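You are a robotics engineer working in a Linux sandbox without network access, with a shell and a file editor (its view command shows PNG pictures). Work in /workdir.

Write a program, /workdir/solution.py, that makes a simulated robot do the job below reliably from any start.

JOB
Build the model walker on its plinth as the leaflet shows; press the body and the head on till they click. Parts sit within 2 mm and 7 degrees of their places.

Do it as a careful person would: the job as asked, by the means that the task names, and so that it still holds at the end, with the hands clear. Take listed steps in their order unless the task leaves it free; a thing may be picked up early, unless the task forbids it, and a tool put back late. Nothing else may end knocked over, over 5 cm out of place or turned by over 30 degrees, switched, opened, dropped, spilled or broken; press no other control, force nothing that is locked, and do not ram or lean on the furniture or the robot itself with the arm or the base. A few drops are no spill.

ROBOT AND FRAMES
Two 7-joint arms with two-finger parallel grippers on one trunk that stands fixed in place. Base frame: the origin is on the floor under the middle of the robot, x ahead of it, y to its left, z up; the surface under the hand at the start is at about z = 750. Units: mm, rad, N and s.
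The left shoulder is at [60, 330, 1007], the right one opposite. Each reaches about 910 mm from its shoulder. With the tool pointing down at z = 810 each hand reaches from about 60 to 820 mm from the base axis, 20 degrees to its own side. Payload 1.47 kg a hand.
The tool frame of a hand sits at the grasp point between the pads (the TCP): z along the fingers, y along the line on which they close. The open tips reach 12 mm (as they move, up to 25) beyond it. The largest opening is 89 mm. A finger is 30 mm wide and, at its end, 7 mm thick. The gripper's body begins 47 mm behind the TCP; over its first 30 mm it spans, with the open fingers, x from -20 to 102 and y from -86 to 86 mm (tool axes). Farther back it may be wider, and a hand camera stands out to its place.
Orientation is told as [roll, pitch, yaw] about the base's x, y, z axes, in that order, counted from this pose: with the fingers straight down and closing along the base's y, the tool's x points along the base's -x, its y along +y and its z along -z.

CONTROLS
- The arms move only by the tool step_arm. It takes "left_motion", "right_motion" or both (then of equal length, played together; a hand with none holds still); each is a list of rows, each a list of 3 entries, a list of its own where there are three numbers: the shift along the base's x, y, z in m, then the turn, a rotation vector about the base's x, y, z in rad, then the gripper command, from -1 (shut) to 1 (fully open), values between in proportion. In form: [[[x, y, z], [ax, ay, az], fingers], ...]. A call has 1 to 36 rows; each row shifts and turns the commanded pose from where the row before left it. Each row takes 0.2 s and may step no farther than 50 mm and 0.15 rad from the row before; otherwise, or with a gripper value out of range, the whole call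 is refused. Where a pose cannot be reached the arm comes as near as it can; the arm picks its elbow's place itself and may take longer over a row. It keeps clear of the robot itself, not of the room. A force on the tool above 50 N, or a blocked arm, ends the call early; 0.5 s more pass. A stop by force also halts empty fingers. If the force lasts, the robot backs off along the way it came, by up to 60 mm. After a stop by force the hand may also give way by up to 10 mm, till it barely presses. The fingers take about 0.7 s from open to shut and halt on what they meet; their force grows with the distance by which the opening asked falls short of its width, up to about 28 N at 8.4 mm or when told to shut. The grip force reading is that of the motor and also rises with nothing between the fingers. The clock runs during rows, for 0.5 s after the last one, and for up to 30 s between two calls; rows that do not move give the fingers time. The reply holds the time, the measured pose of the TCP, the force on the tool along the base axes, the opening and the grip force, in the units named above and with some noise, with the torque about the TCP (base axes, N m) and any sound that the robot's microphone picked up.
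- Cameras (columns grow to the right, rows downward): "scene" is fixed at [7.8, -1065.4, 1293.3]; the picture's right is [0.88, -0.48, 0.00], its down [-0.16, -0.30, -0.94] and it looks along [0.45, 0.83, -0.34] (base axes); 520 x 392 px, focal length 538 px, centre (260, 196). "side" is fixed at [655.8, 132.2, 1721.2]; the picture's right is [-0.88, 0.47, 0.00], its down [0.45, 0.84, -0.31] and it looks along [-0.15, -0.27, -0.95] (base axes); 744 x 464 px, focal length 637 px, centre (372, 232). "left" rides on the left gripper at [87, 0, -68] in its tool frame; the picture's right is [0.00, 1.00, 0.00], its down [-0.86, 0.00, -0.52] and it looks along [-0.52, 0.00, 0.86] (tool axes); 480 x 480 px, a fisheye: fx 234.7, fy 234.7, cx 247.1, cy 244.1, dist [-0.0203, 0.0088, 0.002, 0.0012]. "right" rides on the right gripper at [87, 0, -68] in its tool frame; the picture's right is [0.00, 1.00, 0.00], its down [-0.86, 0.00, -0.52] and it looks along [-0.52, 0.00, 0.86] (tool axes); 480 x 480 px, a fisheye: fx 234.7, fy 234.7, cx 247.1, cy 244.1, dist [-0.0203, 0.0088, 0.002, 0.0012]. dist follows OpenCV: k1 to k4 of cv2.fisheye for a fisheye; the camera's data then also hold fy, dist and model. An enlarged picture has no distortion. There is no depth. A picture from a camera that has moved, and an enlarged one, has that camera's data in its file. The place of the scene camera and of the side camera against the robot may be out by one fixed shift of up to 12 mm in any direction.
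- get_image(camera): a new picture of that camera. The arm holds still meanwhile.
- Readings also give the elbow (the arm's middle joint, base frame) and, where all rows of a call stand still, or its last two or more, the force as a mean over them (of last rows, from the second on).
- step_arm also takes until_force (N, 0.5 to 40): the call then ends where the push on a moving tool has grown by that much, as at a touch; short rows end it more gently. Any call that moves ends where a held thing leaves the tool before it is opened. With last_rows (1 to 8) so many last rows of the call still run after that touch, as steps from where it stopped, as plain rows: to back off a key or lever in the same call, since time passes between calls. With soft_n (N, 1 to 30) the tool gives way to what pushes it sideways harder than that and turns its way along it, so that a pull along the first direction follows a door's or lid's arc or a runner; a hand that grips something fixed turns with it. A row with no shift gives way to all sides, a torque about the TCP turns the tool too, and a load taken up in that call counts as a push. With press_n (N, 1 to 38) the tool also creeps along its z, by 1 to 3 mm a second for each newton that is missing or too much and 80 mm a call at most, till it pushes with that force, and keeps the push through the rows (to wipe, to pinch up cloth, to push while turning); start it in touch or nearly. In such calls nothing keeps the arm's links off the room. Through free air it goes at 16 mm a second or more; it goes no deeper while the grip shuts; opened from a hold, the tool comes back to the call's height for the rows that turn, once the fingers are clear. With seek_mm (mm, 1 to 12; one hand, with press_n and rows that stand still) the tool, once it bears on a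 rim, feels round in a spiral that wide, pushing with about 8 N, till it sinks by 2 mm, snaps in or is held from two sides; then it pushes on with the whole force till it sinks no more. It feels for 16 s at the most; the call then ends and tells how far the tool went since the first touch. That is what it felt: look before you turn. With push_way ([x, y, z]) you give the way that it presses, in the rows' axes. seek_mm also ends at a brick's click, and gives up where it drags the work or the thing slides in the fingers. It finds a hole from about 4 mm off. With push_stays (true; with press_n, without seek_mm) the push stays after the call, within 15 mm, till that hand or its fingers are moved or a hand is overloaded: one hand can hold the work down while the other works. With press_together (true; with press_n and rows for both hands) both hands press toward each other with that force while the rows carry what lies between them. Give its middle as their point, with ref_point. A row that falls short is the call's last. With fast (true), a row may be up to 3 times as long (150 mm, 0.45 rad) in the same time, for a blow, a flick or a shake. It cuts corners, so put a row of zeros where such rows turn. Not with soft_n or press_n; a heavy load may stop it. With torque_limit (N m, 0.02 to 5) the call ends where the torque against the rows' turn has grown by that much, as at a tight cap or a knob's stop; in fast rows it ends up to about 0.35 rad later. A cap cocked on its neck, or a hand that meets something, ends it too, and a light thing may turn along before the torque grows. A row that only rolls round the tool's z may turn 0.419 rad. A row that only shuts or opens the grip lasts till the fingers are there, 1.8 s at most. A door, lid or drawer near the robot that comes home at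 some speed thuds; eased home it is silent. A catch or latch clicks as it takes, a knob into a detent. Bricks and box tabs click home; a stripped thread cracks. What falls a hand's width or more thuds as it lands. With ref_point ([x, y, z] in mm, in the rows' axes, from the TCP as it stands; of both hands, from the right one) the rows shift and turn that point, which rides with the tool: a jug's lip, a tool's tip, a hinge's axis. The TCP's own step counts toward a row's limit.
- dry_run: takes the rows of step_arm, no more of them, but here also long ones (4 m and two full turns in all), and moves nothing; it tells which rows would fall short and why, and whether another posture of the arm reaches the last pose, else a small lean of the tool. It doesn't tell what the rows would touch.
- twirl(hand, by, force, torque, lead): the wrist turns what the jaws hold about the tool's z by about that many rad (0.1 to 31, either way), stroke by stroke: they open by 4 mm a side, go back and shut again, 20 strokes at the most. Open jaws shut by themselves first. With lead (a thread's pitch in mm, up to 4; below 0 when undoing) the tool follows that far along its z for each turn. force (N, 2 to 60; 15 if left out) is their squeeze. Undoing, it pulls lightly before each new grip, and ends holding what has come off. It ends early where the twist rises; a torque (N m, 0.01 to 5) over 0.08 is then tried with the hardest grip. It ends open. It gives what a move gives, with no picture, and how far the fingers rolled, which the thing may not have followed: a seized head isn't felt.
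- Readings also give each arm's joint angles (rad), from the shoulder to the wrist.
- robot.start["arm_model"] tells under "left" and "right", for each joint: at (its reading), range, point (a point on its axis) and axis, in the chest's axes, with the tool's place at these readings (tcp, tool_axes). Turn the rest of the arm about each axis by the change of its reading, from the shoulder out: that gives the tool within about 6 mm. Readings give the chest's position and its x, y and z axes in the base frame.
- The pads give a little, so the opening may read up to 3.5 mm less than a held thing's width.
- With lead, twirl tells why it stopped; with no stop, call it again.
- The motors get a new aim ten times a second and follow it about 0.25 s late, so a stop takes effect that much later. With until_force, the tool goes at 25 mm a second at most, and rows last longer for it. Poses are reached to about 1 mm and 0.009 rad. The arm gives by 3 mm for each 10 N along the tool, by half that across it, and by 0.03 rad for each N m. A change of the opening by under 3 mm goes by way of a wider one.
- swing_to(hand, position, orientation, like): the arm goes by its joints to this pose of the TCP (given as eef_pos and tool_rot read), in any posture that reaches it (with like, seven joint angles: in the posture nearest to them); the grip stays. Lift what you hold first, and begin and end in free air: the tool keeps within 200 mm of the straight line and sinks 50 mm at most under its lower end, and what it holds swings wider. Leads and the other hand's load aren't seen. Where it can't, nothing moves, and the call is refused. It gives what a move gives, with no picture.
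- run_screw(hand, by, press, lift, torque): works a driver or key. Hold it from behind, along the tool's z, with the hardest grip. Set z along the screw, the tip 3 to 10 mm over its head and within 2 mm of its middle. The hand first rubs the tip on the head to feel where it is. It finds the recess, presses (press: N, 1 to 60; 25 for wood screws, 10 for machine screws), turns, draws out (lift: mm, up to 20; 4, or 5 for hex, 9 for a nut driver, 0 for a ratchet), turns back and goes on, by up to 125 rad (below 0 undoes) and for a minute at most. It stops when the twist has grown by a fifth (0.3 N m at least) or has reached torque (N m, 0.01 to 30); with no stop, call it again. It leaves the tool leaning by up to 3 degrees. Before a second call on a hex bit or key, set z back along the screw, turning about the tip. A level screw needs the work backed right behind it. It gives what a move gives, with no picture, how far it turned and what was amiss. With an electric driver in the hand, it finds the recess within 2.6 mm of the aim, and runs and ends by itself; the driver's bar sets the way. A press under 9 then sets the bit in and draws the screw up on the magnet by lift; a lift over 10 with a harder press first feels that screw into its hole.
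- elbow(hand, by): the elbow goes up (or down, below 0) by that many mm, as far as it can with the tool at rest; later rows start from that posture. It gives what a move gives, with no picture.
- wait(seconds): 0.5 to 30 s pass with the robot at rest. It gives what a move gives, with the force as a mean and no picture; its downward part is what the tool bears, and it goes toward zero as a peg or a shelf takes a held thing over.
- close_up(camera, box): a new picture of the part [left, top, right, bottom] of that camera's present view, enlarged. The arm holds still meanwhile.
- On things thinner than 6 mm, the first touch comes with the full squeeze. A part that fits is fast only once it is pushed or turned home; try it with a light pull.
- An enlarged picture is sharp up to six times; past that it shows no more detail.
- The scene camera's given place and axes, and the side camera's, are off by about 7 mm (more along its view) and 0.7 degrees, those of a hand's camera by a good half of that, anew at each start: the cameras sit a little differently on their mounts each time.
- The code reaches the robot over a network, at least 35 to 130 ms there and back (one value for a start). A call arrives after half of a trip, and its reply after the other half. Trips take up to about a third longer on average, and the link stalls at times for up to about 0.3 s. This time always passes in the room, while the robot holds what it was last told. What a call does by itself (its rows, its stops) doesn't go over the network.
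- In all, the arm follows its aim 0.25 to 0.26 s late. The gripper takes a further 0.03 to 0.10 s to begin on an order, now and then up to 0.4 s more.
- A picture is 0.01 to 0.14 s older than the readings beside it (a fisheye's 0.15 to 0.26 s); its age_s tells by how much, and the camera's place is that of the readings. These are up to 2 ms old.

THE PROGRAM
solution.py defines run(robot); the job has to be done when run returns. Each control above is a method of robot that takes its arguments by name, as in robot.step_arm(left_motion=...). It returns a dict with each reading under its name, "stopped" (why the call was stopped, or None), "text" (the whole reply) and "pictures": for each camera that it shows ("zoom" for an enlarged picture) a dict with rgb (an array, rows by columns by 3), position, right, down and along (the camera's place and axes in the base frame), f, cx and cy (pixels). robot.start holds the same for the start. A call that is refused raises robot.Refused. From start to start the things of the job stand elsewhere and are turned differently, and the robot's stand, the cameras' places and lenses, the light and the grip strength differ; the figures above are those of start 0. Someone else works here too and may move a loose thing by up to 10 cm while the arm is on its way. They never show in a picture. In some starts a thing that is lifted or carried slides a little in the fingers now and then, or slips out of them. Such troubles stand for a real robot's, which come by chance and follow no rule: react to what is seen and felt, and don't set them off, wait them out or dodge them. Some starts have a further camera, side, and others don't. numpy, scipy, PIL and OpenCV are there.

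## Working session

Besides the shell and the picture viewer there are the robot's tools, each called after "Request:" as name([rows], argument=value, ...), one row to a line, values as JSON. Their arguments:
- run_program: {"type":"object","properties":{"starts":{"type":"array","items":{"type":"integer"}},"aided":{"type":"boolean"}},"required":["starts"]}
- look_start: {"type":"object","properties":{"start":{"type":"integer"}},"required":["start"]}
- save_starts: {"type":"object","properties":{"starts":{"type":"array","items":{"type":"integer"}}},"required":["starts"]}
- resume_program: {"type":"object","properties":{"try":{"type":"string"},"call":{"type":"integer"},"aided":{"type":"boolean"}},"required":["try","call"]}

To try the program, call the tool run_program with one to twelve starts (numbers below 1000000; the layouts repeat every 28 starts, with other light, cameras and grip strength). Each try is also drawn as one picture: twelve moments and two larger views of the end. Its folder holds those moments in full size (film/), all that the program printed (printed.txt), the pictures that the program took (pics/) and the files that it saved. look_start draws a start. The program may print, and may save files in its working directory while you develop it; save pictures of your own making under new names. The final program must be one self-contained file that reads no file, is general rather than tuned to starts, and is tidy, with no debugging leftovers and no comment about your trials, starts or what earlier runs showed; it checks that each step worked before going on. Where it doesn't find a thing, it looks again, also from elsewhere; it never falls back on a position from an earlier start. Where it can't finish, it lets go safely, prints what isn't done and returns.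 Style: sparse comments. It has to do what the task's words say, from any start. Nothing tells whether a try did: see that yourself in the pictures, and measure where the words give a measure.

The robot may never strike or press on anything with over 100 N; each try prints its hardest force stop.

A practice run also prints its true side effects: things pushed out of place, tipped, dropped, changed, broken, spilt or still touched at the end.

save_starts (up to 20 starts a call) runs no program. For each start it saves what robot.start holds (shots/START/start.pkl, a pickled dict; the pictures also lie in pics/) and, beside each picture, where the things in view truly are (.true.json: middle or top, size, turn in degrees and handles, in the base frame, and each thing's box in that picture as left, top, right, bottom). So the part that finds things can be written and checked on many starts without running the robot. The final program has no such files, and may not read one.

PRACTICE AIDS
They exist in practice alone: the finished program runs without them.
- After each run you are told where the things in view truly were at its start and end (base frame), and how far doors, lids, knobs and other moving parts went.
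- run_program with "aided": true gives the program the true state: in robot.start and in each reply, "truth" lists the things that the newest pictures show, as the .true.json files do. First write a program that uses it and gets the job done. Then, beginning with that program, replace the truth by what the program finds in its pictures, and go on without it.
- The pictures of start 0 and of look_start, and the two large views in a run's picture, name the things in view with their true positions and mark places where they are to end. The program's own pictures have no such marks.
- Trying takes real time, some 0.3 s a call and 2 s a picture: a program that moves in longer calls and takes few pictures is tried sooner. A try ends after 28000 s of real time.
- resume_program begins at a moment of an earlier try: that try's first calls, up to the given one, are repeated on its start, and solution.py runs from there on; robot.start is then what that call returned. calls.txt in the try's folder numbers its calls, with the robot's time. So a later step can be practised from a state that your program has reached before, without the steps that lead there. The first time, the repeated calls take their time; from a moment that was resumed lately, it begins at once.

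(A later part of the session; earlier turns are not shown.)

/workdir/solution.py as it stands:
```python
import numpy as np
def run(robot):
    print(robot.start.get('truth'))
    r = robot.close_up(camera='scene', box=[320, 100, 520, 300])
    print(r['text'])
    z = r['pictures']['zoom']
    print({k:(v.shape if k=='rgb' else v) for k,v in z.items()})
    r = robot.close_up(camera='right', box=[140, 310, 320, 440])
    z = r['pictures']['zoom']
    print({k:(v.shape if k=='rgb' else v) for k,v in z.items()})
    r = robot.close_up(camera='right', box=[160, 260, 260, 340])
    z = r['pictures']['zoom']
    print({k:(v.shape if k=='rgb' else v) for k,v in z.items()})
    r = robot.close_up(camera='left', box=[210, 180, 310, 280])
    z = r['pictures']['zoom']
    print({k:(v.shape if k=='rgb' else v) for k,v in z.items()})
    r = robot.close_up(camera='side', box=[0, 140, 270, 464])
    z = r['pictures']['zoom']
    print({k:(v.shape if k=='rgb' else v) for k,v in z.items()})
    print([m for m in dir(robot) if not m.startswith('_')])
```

View /workdir/runs/004_start0/pics/001_zoom.png

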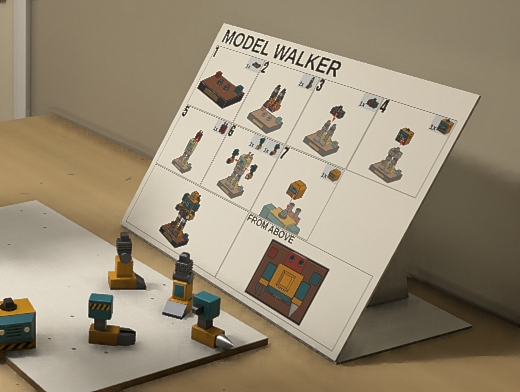

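View /workdir/runs/004_start0/pics/002_zoom.png

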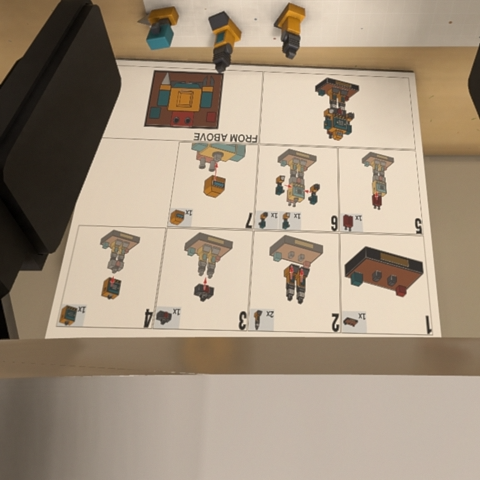

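View /workdir/runs/004_start0/pics/003_zoom.png

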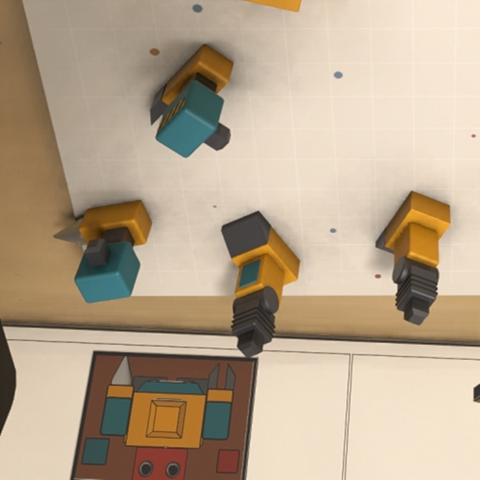

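View /workdir/runs/004_start0/pics/004_zoom.png

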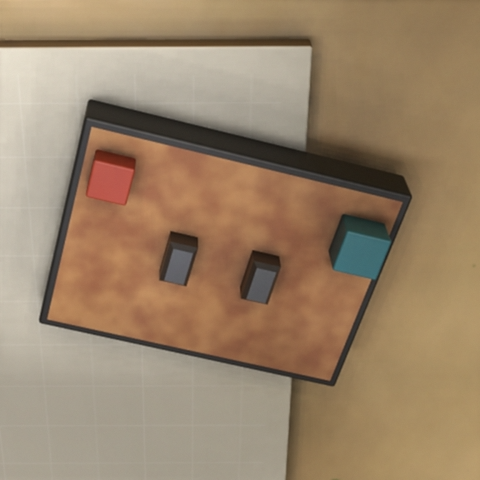

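View /workdir/runs/004_start0/film.png

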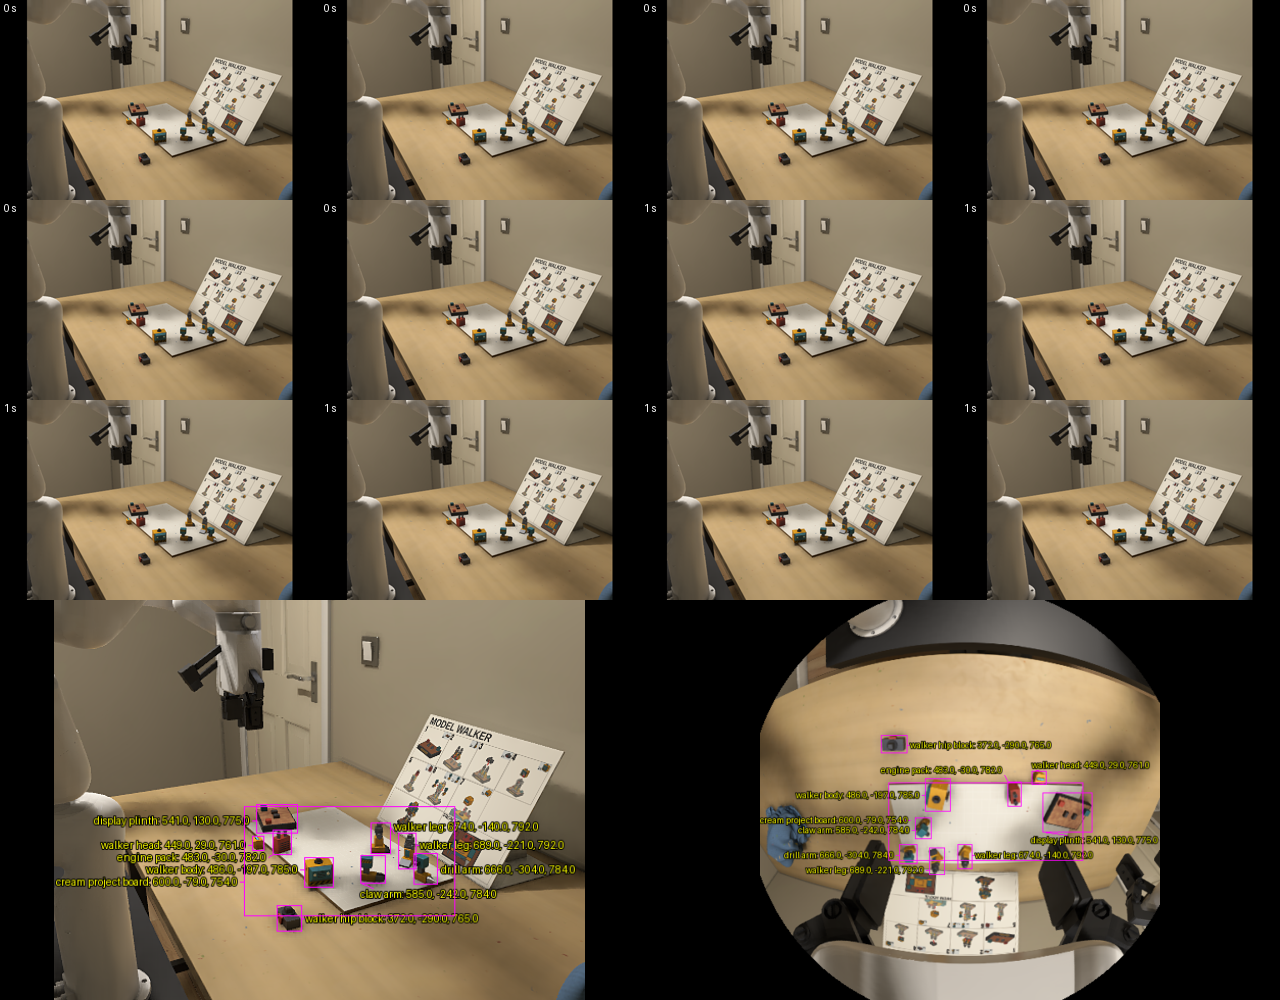

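```bash
mkdir -p /workdir/dev && cd /workdir/dev && cat > xlib.py <<'EOF'
import os, sys, time, pickle
import numpy as np, cv2
from scipy.spatial.transform import Rotation as Rot
R0 = np.diag([-1., 1., -1.])
def rv(v): return Rot.from_rotvec(v).as_matrix()
def logr(R): return Rot.from_matrix(R).as_rotvec()
def rpy(r,p,y): return Rot.from_euler('xyz',[r,p,y]).as_matrix()@R0
CAM_P=np.array([87.3,0,-68.]); 
CAM_R=np.array([[0,1,0],[-.8564,0,-.5163],[-.5163,0,.8564]]).T
class X:
    def __init__(s, robot):
        s.r=robot; s.last=robot.start; s.grip={'left':1.,'right':1.}; s.shots=[]
    def pose(s,h):
        return np.array(s.last[h+'_eef_pos']), rpy(*s.last[h+'_tool_rot'])
    def rows(s,h,p,R,step=45,ang=.14,g=None):
        p0,R1=s.pose(h)
        d=np.array(p)-p0; w=logr(R@R1.T)
        n=int(max(1,np.ceil(np.linalg.norm(d)/step),np.ceil(np.linalg.norm(w)/ang)))
        g=s.grip[h] if g is None else g
        return [[list(d/n/1000),list(w/n),g] for _ in range(n)]
    def go(s,h,p,R=None,g=None,step=45,ang=.14,**kw):
        if R is None: R=s.pose(h)[1]
        if g is not None: s.grip[h]=g
        rows=s.rows(h,p,R,step,ang)
        for i in range(0,len(rows),36):
            s.last=s.r.step_arm(**{h+'_motion':rows[i:i+36]},**kw)
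        p1,R1=s.pose(h)
        print('go',h,np.round(p,1),'err',np.round(p1-p,1),np.round(logr(R1@R.T),3),s.last['stopped'],s.last[h+'_wrist_force'],s.last[h+'_opening'])
        return s.last
    def zoom(s,h,target,size,tag=''):
        p,R=s.pose(h)
        c=(R@CAM_R).T@(np.array(target)-p-R@CAM_P)
        th=np.arctan2(np.hypot(c[0],c[1]),c[2]); ph=np.arctan2(c[1],c[0])
        pic=s.r.start['pictures'][h]
        u=pic['cx']+pic['f']*th*np.cos(ph); v=pic['cy']+pic['f']*th*np.sin(ph)
        r=max(size/2/np.linalg.norm(c)*pic['f'],20)
        box=[int(max(0,u-r)),int(max(0,v-r)),int(min(480,u+r)),int(min(480,v+r))]
        rep=s.r.close_up(camera=h,box=box)
        z=dict(rep['pictures']['zoom']); z.update(tag=tag,hand=h,tcp=s.last[h+'_eef_pos'],rot=s.last[h+'_tool_rot'],box=box,opening=s.last[h+'_opening'],truth=rep.get('truth'))
        s.shots.append(z); return z
    def save(s,name='shots.pkl'):
        pickle.dump(s.shots,open(name,'wb'))
EOF
cat > e1.py <<'EOF'
def run(robot):
    print(os.getcwd(), os.listdir('.'), os.path.exists('/workdir/dev'))
    x=X(robot)
    r=x.go('right',[620,-170,1020],rpy(0,-0.45,0))
    print(r['text']); print({k:v for k,v in r.items() if k not in('text','pictures')}, list(r['pictures']))
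    r=robot.get_image(camera='right')
    print(r['text'])
    for v in range(110,330,70):
        for u in range(120,360,70):
            robot.close_up(camera='right',box=[u,v,u+85,v+85])
EOF
cat xlib.py e1.py > ../solution.py
```

```text
(no output)
```

Request:
run_program(starts=[0], aided=true)

```text
start 0: the program ran to its end; ended at 4 s after 18 calls; force stops 0; side effects: none; picture: runs/005_start0/film.png
truly, at the start (base frame, mm): display plinth middle [541.0, 130.0, 775.0], turned 76.0 degrees; walker leg middle [689.0, -221.0, 792.0], turned -62.0 degrees; walker leg middle [674.0, -140.0, 792.0], turned 63.0 degrees; walker hip block middle [372.0, -290.0, 765.0], turned -94.0 degrees; engine pack middle [483.0, -30.0, 782.0], turned -170.0 degrees; claw arm middle [585.0, -242.0, 784.0], turned 48.0 degrees; drill arm middle [666.0, -304.0, 784.0], turned 13.0 degrees; walker body middle [486.0, -197.0, 785.0], turned -15.0 degrees; walker head middle [449.0, 29.0, 761.0], turned 83.0 degrees; cream project board middle [600.0, -79.0, 754.0], turned -90.0 degrees
truly, at the end (base frame, mm): display plinth middle [541.0, 130.0, 775.0], turned 76.0 degrees; walker leg middle [689.0, -221.0, 792.0], turned -62.0 degrees; walker leg middle [674.0, -140.0, 792.0], turned 63.0 degrees; walker hip block middle [372.0, -290.0, 765.0], turned -94.0 degrees; engine pack middle [483.0, -30.0, 782.0], turned -170.0 degrees; claw arm middle [585.0, -242.0, 784.0], turned 48.0 degrees; drill arm middle [666.0, -304.0, 784.0], turned 13.0 degrees; walker body middle [486.0, -197.0, 785.0], turned -15.0 degrees; walker head middle [449.0, 29.0, 761.0], turned 83.0 degrees; cream project board middle [600.0, -79.0, 754.0], turned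 -90.0 degrees; leaflet middle [868.0, -180.0, 883.0], turned -93.0 degrees
, 1007.1]
chest axes: [[1.0, 0.0, 0.0], [0.0, 1.0, 0.0], [0.0, 0.0, 1.0]]
{'stopped': None, 't': 1.8, 'left_eef_pos': [447.5, 117.4, 1038.9], 'left_tool_rot': [0.0, 0.0, 0.0], 'left_wrist_force': [0.7, 0.2, 0.2], 'left_wrist_torque': [-0.02, 0.0, -0.02], 'left_opening': 88.5, 'left_grip_force': 0.0, 'left_joint angles': [0.473, -0.126, 0.026, 1.972, 0.003, 1.295, -2.642], 'left_elbow': [73.2, 320.2, 1301.1], 'right_eef_pos': [621.0, -170.2, 1020.2], 'right_tool_rot': [-0.002, -0.449, 0.0], 'right_wrist_force': [0.5, 0.3, 0.4], 'right_wrist_torque': [-0.02, 0.03, -0.01], 'right_opening': 88.9, 'right_grip_force': 0.1, 'right_joint angles': [0.885, 0.077, -0.585, 1.969, -0.145, 0.686, -2.738], 'right_elbow': [123.7, -297.9, 1295.3], "right joints allow a turn about the tool's z of": [6.283, -0.349], 'chest position': [0.0, -0.0, 1007.1], 'chest axes': [[1.0, 0.0, 0.0], [0.0, 1.0, 0.0], [0.0, 0.0, 1.0]], 'truth': [{'name': 'display plinth', 'centre': [541.0, 130.0, 775.0], 'size': [116.0, 84.0, 32.0], 'yaw': 76.0, 'tilt': 0, 'foot_top_z': [759.0, 791.0]}, {'name': 'walker leg', 'centre': [689.0, -221.0, 792.0], 'size': [23.0, 42.0, 67.0], 'yaw': -62.0, 'tilt': 0, 'foot_top_z': [759.0, 826.0]}, {'name': 'walker leg', 'centre': [674.0, -140.0, 792.0], 'size': [23.0, 42.0, 67.0], 'yaw': 63.0, 'tilt': 0, 'foot_top_z': [759.0, 826.0]}, {'name': 'walker hip block', 'centre': [372.0, -290.0, 765.0], 'size': [49.0, 30.0, 31.0], 'yaw': -94.0, 'tilt': 0, 'foot_top_z': [750.0, 781.0]}, {'name': 'engine pack', 'centre': [483.0, -30.0, 782.0], 'size': [34.0, 21.0, 47.0], 'yaw': -170.0, 'tilt': 0, 'foot_top_z': [759.0, 806.0]}, {'name': 'claw arm', 'centre': [585.0, -242.0, 784.0], 'size': [29.0, 49.0, 51.0], 'yaw':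 48.0, 'tilt': 0, 'foot_top_z': [759.0, 810.0]}, {'name': 'drill arm', 'centre': [666.0, -304.0, 784.0], 'size': [29.0, 51.0, 51.0], 'yaw': 13.0, 'tilt': 0, 'foot_top_z': [759.0, 810.0]}, {'name': 'walker body', 'centre': [486.0, -197.0, 785.0], 'size': [50.0, 48.0, 52.0], 'yaw': -15.0, 'tilt': 0, 'foot_top_z': [759.0, 811.0]}, {'name': 'walker head', 'centre': [449.0, 29.0, 761.0], 'size': [24.0, 23.0, 21.0], 'yaw': 83.0, 'tilt': 90, 'foot_top_z': [750.0, 773.0]}, {'name': 'cream project board', 'centre': [600.0, -79.0, 754.0], 'size': [480.0, 260.0, 9.0], 'yaw': -90.0, 'tilt': 0, 'foot_top_z': [750.0, 759.0]}, {'name': 'leaflet', 'centre': [868.0, -180.0, 883.0], 'size': [420.0, 193.0, 265.0], 'yaw': -93.0, 'tilt': 0, 'foot_top_z': [750.0, 1015.0]}]} []
taken
```

```bash
cd /workdir; head -c 1500 runs/005_start0/printed.txt; ls runs/005_start0/pics; cat > dev/mont.py <<'EOF'
import sys,cv2,numpy as np
def mont(ims,cols,size=None):
    if size: ims=[cv2.resize(i,(size,int(size*i.shape[0]/i.shape[1])),interpolation=cv2.INTER_AREA) for i in ims]
    h=max(i.shape[0] for i in ims); w=max(i.shape[1] for i in ims)
    rows=(len(ims)+cols-1)//cols
    out=np.zeros((rows*h,cols*w,3),np.uint8)
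    for k,i in enumerate(ims):
        out[(k//cols)*h:(k//cols)*h+i.shape[0],(k%cols)*w:(k%cols)*w+i.shape[1]]=i
    return out
if __name__=='__main__':
    out,cols,size=sys.argv[1],int(sys.argv[2]),int(sys.argv[3])
    ims=[]
    for f in sys.argv[4:]:
        i=cv2.imread(f); cv2.putText(i,f.split('/')[-1][:-4],(3,14),0,.5,(0,255,0),1); ims.append(i)
    cv2.imwrite(out,mont(ims,cols,size or None))
EOF
cat > dev/stitch.py <<'EOF'
import sys,glob,json,cv2,numpy as np
d=sys.argv[1]; F=float(sys.argv[2])
W=1800;out=np.zeros((W,W,3),np.uint8)
for f in sorted(glob.glob(d+'/*zoom.png')):
    j=json.load(open(f[:-3]+'json')); im=cv2.imread(f); s=F/j['f']
    M=np.array([[s,0,W/2-s*j['cx']],[0,s,W/2-s*j['cy']]])
    w=cv2.warpAffine(im,M,(W,W),flags=cv2.INTER_CUBIC); m=cv2.warpAffine(np.ones(im.shape[:2],np.uint8),M,(W,W))
    m=cv2.erode(m,np.ones((5,5)))>0
    out[m]=w[m]
ys,xs=np.nonzero(out.any(2))
cv2.imwrite('/workdir/pics/stitch.png',out[ys.min():ys.max(),xs.min():xs.max()][::-1,::-1])
EOF
python3 dev/stitch.py runs/005_start0/pics 1200
```

```text
/workdir/runs/005_start0 ['.link', 'solution.py', 'printed.txt', 'pics'] True
go right [ 620 -170 1020] err [ 1.  -0.2  0.2] [-0.002  0.001 -0.001] None [0.5, 0.3, 0.4] 88.9
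t: 1.8
left_eef_pos: [447.5, 117.4, 1038.9]
left_tool_rot: [0.0, 0.0, 0.0]
left_wrist_force: [0.7, 0.2, 0.2]
left_wrist_torque: [-0.02, 0.0, -0.02]
left_opening: 88.5
left_grip_force: 0.0
left_joint angles: [0.473, -0.126, 0.026, 1.972, 0.003, 1.295, -2.642]
left_elbow: [73.2, 320.2, 1301.1]
right_eef_pos: [621.0, -170.2, 1020.2]
right_tool_rot: [-0.002, -0.449, 0.0]
right_wrist_force: [0.5, 0.3, 0.4]
right_wrist_torque: [-0.02, 0.03, -0.01]
right_opening: 88.9
right_grip_force: 0.1
right_joint angles: [0.885, 0.077, -0.585, 1.969, -0.145, 0.686, -2.738]
right_elbow: [123.7, -297.9, 1295.3]
right joints allow a turn about the tool's z of: [6.283, -0.349]
chest position: [0.0, -0.0, 1007.1]
chest axes: [[1.0, 0.0, 0.0], [0.0, 1.0, 0.0], [0.0, 0.0, 1.0]]
{'stopped': None, 't': 1.8, 'left_eef_pos': [447.5, 117.4, 1038.9], 'left_tool_rot': [0.0, 0.0, 0.0], 'left_wrist_force': [0.7, 0.2, 0.2], 'left_wrist_torque': [-0.02, 0.0, -0.02], 'left_opening': 88.5, 'left_grip_force': 0.0, 'left_joint angles': [0.473, -0.126, 0.026, 1.972, 0.003, 1.295, -2.642], 'left_elbow': [73.2, 320.2, 1301.1], 'right_eef_pos': [621.0, -170.2, 1020.2], 'right_tool_rot': [-0.002, -0.449, 0.0], 'right_wrist_force': [0.5, 0.3, 0.4], 'right_wrist_torque': [-0.02, 0.03, -0.01], 'right_opening': 88.9, 'right_grip_force': 0.1, 'right_joint000_left.json
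000_left.png
000_right.json
000_right.png
000_scene.json
000_scene.png
000_side.json
000_side.png
002_right.json
002_right.png
003_zoom.json
003_zoom.png
004_zoom.json
004_zoom.png
005_zoom.json
005_zoom.png
006_zoom.json
006_zoom.png
007_zoom.json
007_zoom.png
008_zoom.json
008_zoom.png
009_zoom.json
009_zoom.png
010_zoom.json
010_zoom.png
011_zoom.json
011_zoom.png
012_zoom.json
012_zoom.png
013_zoom.json
013_zoom.png
014_zoom.json
014_zoom.png
015_zoom.json
015_zoom.png
016_zoom.json
016_zoom.png
017_zoom.json
017_zoom.png
018_zoom.json
018_zoom.png
```

View /workdir/pics/stitch.png

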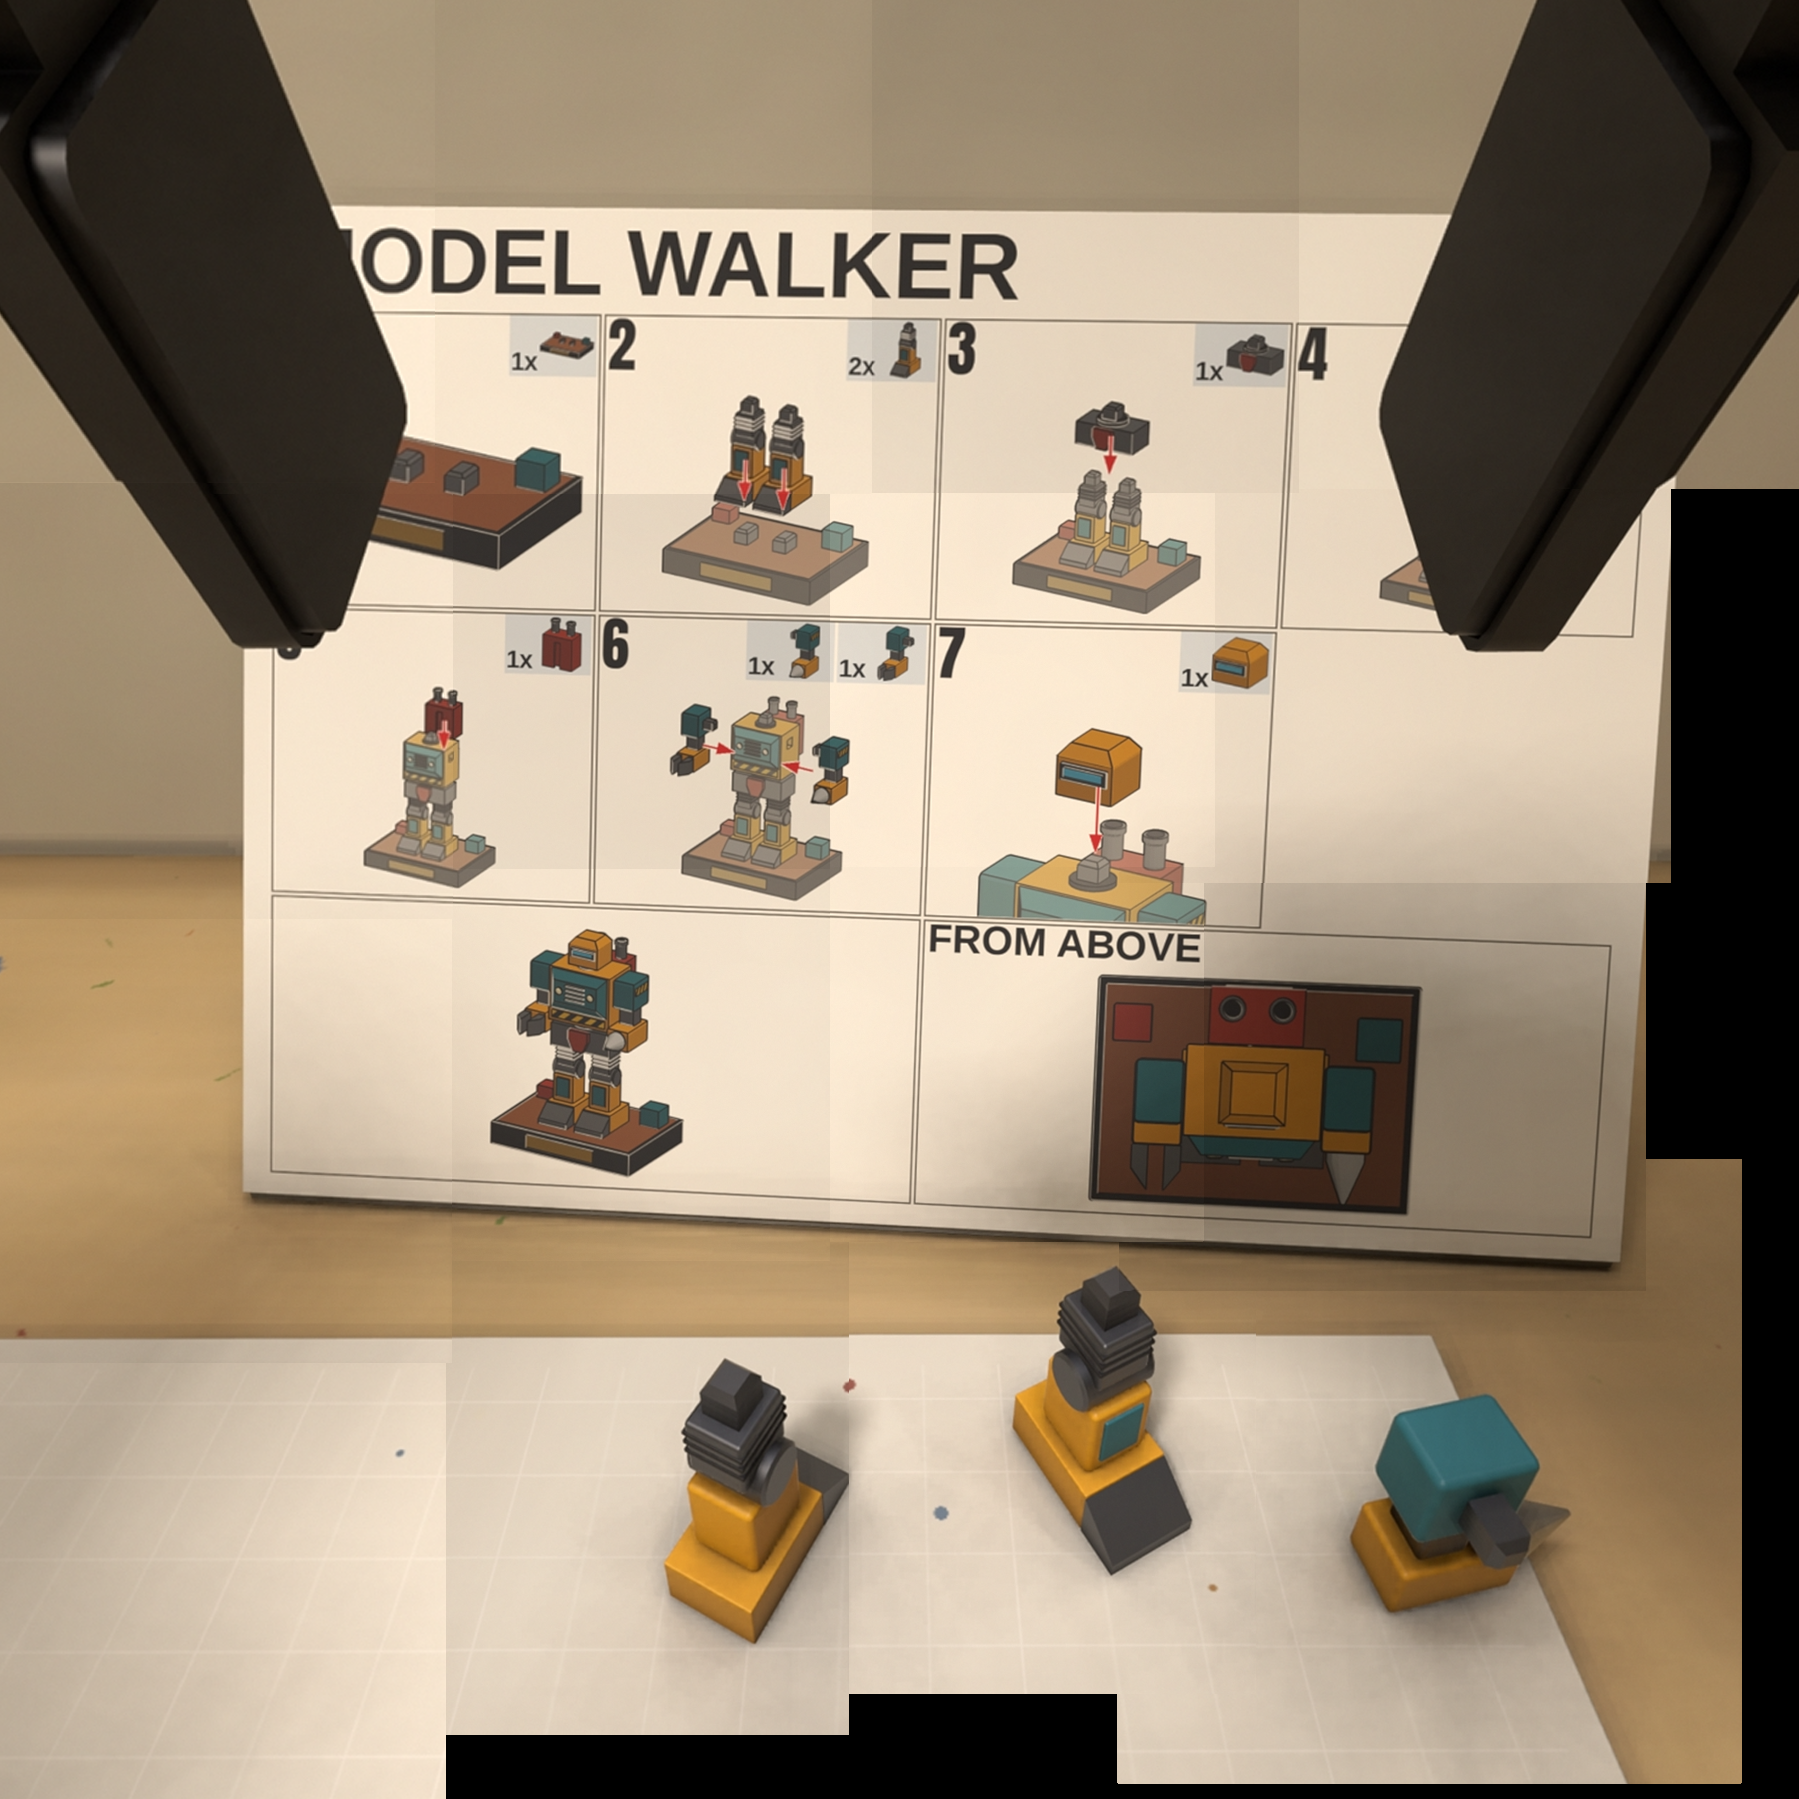

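```bash
cd /workdir; python3 - <<'EOF'
import sys; sys.path.insert(0,'dev')
from mont import mont
import cv2
ims=[]
for s in range(28):
    i=cv2.imread(f'shots/{s}/pics/000_side.png'); i=cv2.resize(i,(400,int(400*i.shape[0]/i.shape[1])),interpolation=cv2.INTER_AREA)[:290]
    cv2.putText(i,str(s),(3,16),0,.6,(0,255,0),2); ims.append(i)
print(set(i.shape for i in ims))
cv2.imwrite('pics/m.png',mont(ims,5))
EOF
```

```text
{(249, 400, 3)}
```

View /workdir/pics/m.png

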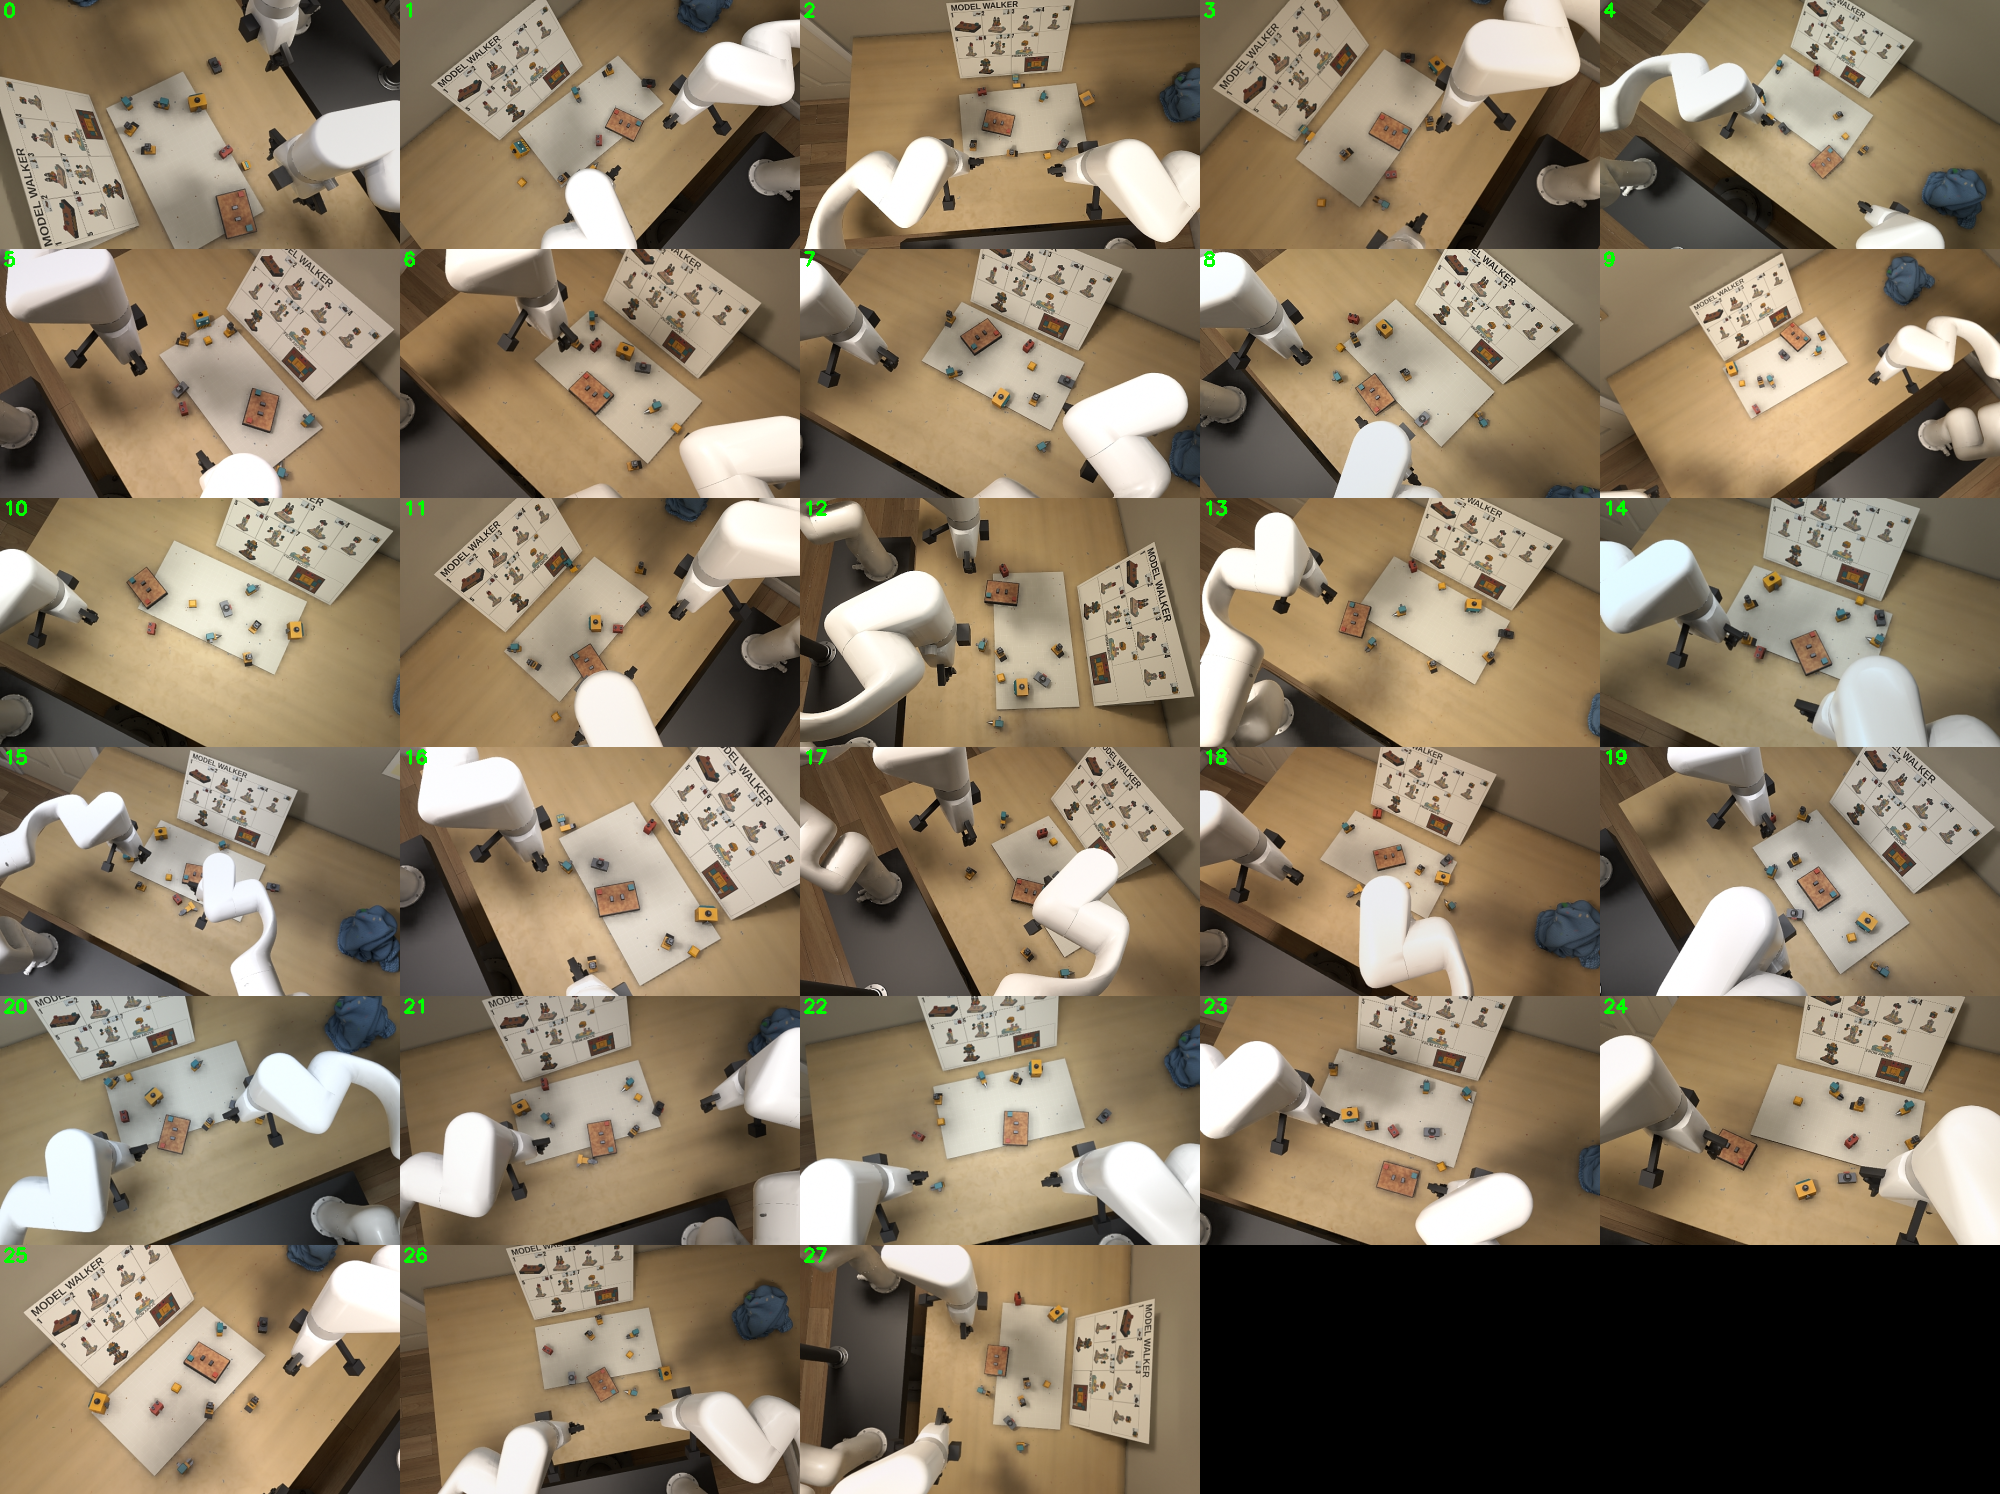

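```bash
cd /workdir/dev && cat > e2.py <<'EOF'
def show(r): print({k:v for k,v in r.items() if k not in('pictures','truth')})
def run(robot):
    x=X(robot)
    show(robot.dry_run(right_motion=[[[0.1,0,-0.1],[0,0,0],1]]))
    show(robot.dry_run(right_motion=[[[0.1,0,-0.1],[0,0,0],1],[[0,0,0],[0,0,1.5],1],[[0,0,0],[0,0,1.5],1]]))
    show(robot.dry_run(right_motion=[[[0.1,0,-0.1],[0,0,0],1],[[0,0,0],[0,0,-3],1],[[0,0,0],[0,0,-2],1]]))
    show(robot.dry_run(right_motion=[[[0.2,0,-0.2],[0,0,0],1],[[0.3,0,0],[0,0,0],1]]))
    show(robot.dry_run(right_motion=[[[0.,0.3,0],[0,0,0],1]]))
EOF
cat xlib.py e2.py > ../solution.py
```

```text
(no output)
```

Request:
run_program(starts=[17])

```text
start 17: the program ran to its end; ended at 0 s after 5 calls; force stops 0; side effects: none; picture: runs/006_start17/film.png
truly, at the start (base frame, mm): display plinth middle [494.0, 47.0, 775.0], turned -45.0 degrees; walker leg middle [377.0, -123.0, 783.0], turned 14.0 degrees; walker leg middle [351.0, 219.0, 783.0], turned 114.0 degrees; walker hip block middle [613.0, 42.0, 774.0], turned -79.0 degrees; engine pack middle [659.0, 225.0, 782.0], turned 170.0 degrees; claw arm middle [566.0, 346.0, 775.0], turned -36.0 degrees; drill arm middle [451.0, -239.0, 775.0], turned 64.0 degrees; walker body middle [611.0, -164.0, 785.0], turned -30.0 degrees; walker head middle [680.0, 177.0, 769.0], turned 94.0 degrees; cream project board middle [605.0, 50.0, 754.0], turned -90.0 degrees
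truly, at the end (base frame, mm): display plinth middle [494.0, 47.0, 775.0], turned -45.0 degrees; walker leg middle [377.0, -123.0, 783.0], turned 14.0 degrees; walker leg middle [351.0, 219.0, 783.0], turned 114.0 degrees; walker hip block middle [613.0, 42.0, 774.0], turned -79.0 degrees; engine pack middle [659.0, 225.0, 782.0], turned 170.0 degrees; claw arm middle [566.0, 346.0, 775.0], turned -36.0 degrees; drill arm middle [451.0, -239.0, 775.0], turned 64.0 degrees; walker body middle [611.0, -164.0, 785.0], turned -30.0 degrees; walker head middle [680.0, 177.0, 769.0], turned 94.0 degrees; cream project board middle [605.0, 50.0, 754.0], turned -90.0 degrees
{'stopped': None, 'text': 'every row is in reach', 'every row is in reach': ''}
{'stopped': None, 'text': 'right hand would fall short: row 2, 3 (row 2: joint 7 at its end (1 is at the shoulder); short by 0.0 mm and 0.384 rad; another posture of the arm reaches the last pose)', 'right hand would fall short': 'row 2, 3 (row 2: joint 7 at its end (1 is at the shoulder); short by 0.0 mm and 0.384 rad; another posture of the arm reaches the last pose)'}
{'stopped': None, 'text': 'every row is in reach', 'every row is in reach': ''}
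{'stopped': None, 'text': 'right hand would fall short: row 2 (row 2: the arm is stretched; short by 202.0 mm and 0.0 rad; no clear posture reaches the last pose from here)', 'right hand would fall short': 'row 2 (row 2: the arm is stretched; short by 202.0 mm and 0.0 rad; no clear posture reaches the last pose from here)'}
{'stopped': None, 'text': 'every row is in reach', 'every row is in reach': ''}
```

```bash
cd /workdir; cat runs/006_start17/printed.txt | cut -c1-1500
```

```text
{'stopped': None, 'text': 'every row is in reach', 'every row is in reach': ''}
{'stopped': None, 'text': 'right hand would fall short: row 2, 3 (row 2: joint 7 at its end (1 is at the shoulder); short by 0.0 mm and 0.384 rad; another posture of the arm reaches the last pose)', 'right hand would fall short': 'row 2, 3 (row 2: joint 7 at its end (1 is at the shoulder); short by 0.0 mm and 0.384 rad; another posture of the arm reaches the last pose)'}
{'stopped': None, 'text': 'every row is in reach', 'every row is in reach': ''}
{'stopped': None, 'text': 'right hand would fall short: row 2 (row 2: the arm is stretched; short by 202.0 mm and 0.0 rad; no clear posture reaches the last pose from here)', 'right hand would fall short': 'row 2 (row 2: the arm is stretched; short by 202.0 mm and 0.0 rad; no clear posture reaches the last pose from here)'}
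{'stopped': None, 'text': 'every row is in reach', 'every row is in reach': ''}
```

```bash
cd /workdir/dev && cat > e3.py <<'EOF'
def run(robot):
    x=X(robot)
    truth=robot.start['truth']
    def Rof(yaw,pit): return rv([0,0,yaw])@rv([0,-pit,0])@R0
    def path(h,cur,new):
        (p0,y0,t0),(p1,y1,t1)=cur,new
        n=int(max(1,np.linalg.norm(p1-p0)/45+1,(abs(y1-y0)+abs(t1-t0))/.13+1))
        pp,Rp=x.pose(h); rows=[]
        for i in range(1,n+1):
            a=i/n; p=p0+(p1-p0)*a; R=Rof(y0+(y1-y0)*a,t0+(t1-t0)*a)
            rows.append([list((p-pp)/1000),list(logr(R@Rp.T)),1]); pp,Rp=p,R
        return rows
    def go(h,cur,new):
        rows=path(h,cur,new)
        if len(rows)<=36:
            d=robot.dry_run(**{h+'_motion':rows})
            if 'every row' not in d['text']:
                print('no',h,new,d['text']); return False
        for i in range(0,len(rows),36):
            x.last=robot.step_arm(**{h+'_motion':rows[i:i+36]+([[[0,0,0],[0,0,0],1]] if len(rows[i:i+36])<36 else [])})
        if x.last['stopped']: print('STOP',x.last['stopped'])
        return True
    for h,o,sg in (('right','left',-1),('left','right',1)):
        x.go(o,[250,-sg*560,1080],R0)
        cur=(x.pose(h)[0],0.,0.)
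        todo=[t for t in truth if t['name'] not in('cream project board','leaflet') and (t['name']=='display plinth' or (t['centre'][1]>100)==(h=='left'))]
        rev=False
        for t in todo:
            c=np.array(t['centre']); pl=t['name']=='display plinth'
            yaws=np.radians(np.arange(0,316,45))*sg
            first=True
            for k,yaw in list(enumerate(yaws))[::-1 if rev else 1]:
                for pit in ((0.62,0.3,0.0) if k%2==0 or not pl else (0.,)):
                    if k%4==1: pit=0
                    R=Rof(yaw,pit); D=260 if pl else 200
                    p=c-D*(R@CAM_R)[:,2]-R@CAM_P
                    p[2]=max(p[2],860)
                    if first:
                        up=(np.array([cur[0][0],cur[0][1],930]),cur[1],0.)
                        if go(h,cur,up): cur=up
                    if go(h,cur,(p,yaw,pit)):
                        first=False
                        cur=(p,yaw,pit); x.zoom(h,c,150 if pl else 85,t['name']); x.shots[-1]['thing']=t; break
            rev=not rev
        up=(np.array([400,sg*250,1000]),cur[1],0.); go(h,cur,up); cur=up
        go(h,cur,(up[0],0.,0.))
    x.save()
EOF
cat xlib.py e3.py > ../solution.py
```

```text
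(no output)
```

Request:
run_program(starts=[17], aided=true)

```text
start 17: the program crashed; ended at 191 s after 229 calls; force stops 0; side effects: none; picture: runs/007_start17/film.png
truly, at the start (base frame, mm): display plinth middle [494.0, 47.0, 775.0], turned -45.0 degrees; walker leg middle [377.0, -123.0, 783.0], turned 14.0 degrees; walker leg middle [351.0, 219.0, 783.0], turned 114.0 degrees; walker hip block middle [613.0, 42.0, 774.0], turned -79.0 degrees; engine pack middle [659.0, 225.0, 782.0], turned 170.0 degrees; claw arm middle [566.0, 346.0, 775.0], turned -36.0 degrees; drill arm middle [451.0, -239.0, 775.0], turned 64.0 degrees; walker body middle [611.0, -164.0, 785.0], turned -30.0 degrees; walker head middle [680.0, 177.0, 769.0], turned 94.0 degrees; cream project board middle [605.0, 50.0, 754.0], turned -90.0 degrees
truly, at the end (base frame, mm): display plinth middle [494.0, 47.0, 775.0], turned -45.0 degrees; walker leg middle [377.0, -123.0, 783.0], turned 14.0 degrees; walker leg middle [351.0, 219.0, 783.0], turned 114.0 degrees; walker hip block middle [613.0, 42.0, 774.0], turned -79.0 degrees; engine pack middle [659.0, 225.0, 782.0], turned 170.0 degrees; claw arm middle [566.0, 346.0, 775.0], turned -36.0 degrees; drill arm middle [451.0, -239.0, 775.0], turned 64.0 degrees; walker body middle [611.0, -164.0, 785.0], turned -30.0 degrees; walker head middle [680.0, 177.0, 769.0], turned 94.0 degrees; cream project board middle [605.0, 50.0, 754.0], turned -90.0 degrees; leaflet middle [872.0, 140.0, 883.0], turned -94.0 degrees
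6, 860.        ]), np.float64(5.497787143782138), 0.62) left hand would fall short: row 6 (row 6: the arm would meet the robot's body; short by 43.0 mm and 0.105 rad; another posture of the arm reaches the last pose)
no left (array([278.00118845, 219.        , 860.        ]), np.float64(0.0), 0.62) left hand would fall short: row 10, 11 (row 10: joint 4 at its end (1 is at the shoulder); short by 3.0 mm and 0.035 rad; another posture of the arm reaches the last pose)
no left (array([710.61795466, 173.38204534, 860.        ]), np.float64(2.356194490192345), 0.62) left hand would fall short: row 1, 2, 3, 4, 5, 6, 7 (row 1: joint 1 at its end (1 is at the shoulder); short by 8.0 mm and 0.14 rad; no clear posture reaches the last pose from here)
no left (array([691.36321481, 192.63678519, 875.9506501 ]), np.float64(2.356194490192345), 0.3) left hand would fall short: row 1, 2 (row 1: joint 1 at its end (1 is at the shoulder); short by 5.0 mm and 0.105 rad; another posture of the arm reaches the last pose)
no left (array([731.99881155, 225.        , 860.        ]), np.float64(3.141592653589793), 0.62) left hand would fall short: row 5, 6, 7, 8, 9, 10, 11 (row 5: joint 1 at its end (1 is at the shoulder); short by 3.0 mm and 0.035 rad; no clear posture reaches the last pose from here)
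no left (array([704.76849731, 225.        , 875.9506501 ]), np.float64(3.141592653589793), 0.3) left hand would fall short: row 9 (row 9: joint 1 at its end (1 is at the shoulder); short by 7.0 mm and 0.122 rad; no clear posture reaches the last pose from here; it does with the tool turned by [0.0, -0.262, 0.0] rad about the base axes)
Traceback (most recent call last):
  File "solution.py", line 83, in run
    if go(h,cur,(p,yaw,pit)):
       ~~^^^^^^^^^^^^^^^^^^^
  File "solution.py", line 62, in go
    x.last=robot.step_arm(**{h+'_motion':rows[i:i+36]+([[[0,0,0],[0,0,0],1]] if len(rows[i:i+36])<36 else [])})
           ~~~~~~~~~~~~~~^^^^^^^^^^^^^^^^^^^^^^^^^^^^^^^^^^^^^^^^^^^^^^^^^^^^^^^^^^^^^^^^^^^^^^^^^^^^^^^^^^^^^^
Refused: row 1 steps farther than a row can; nothing moved
```

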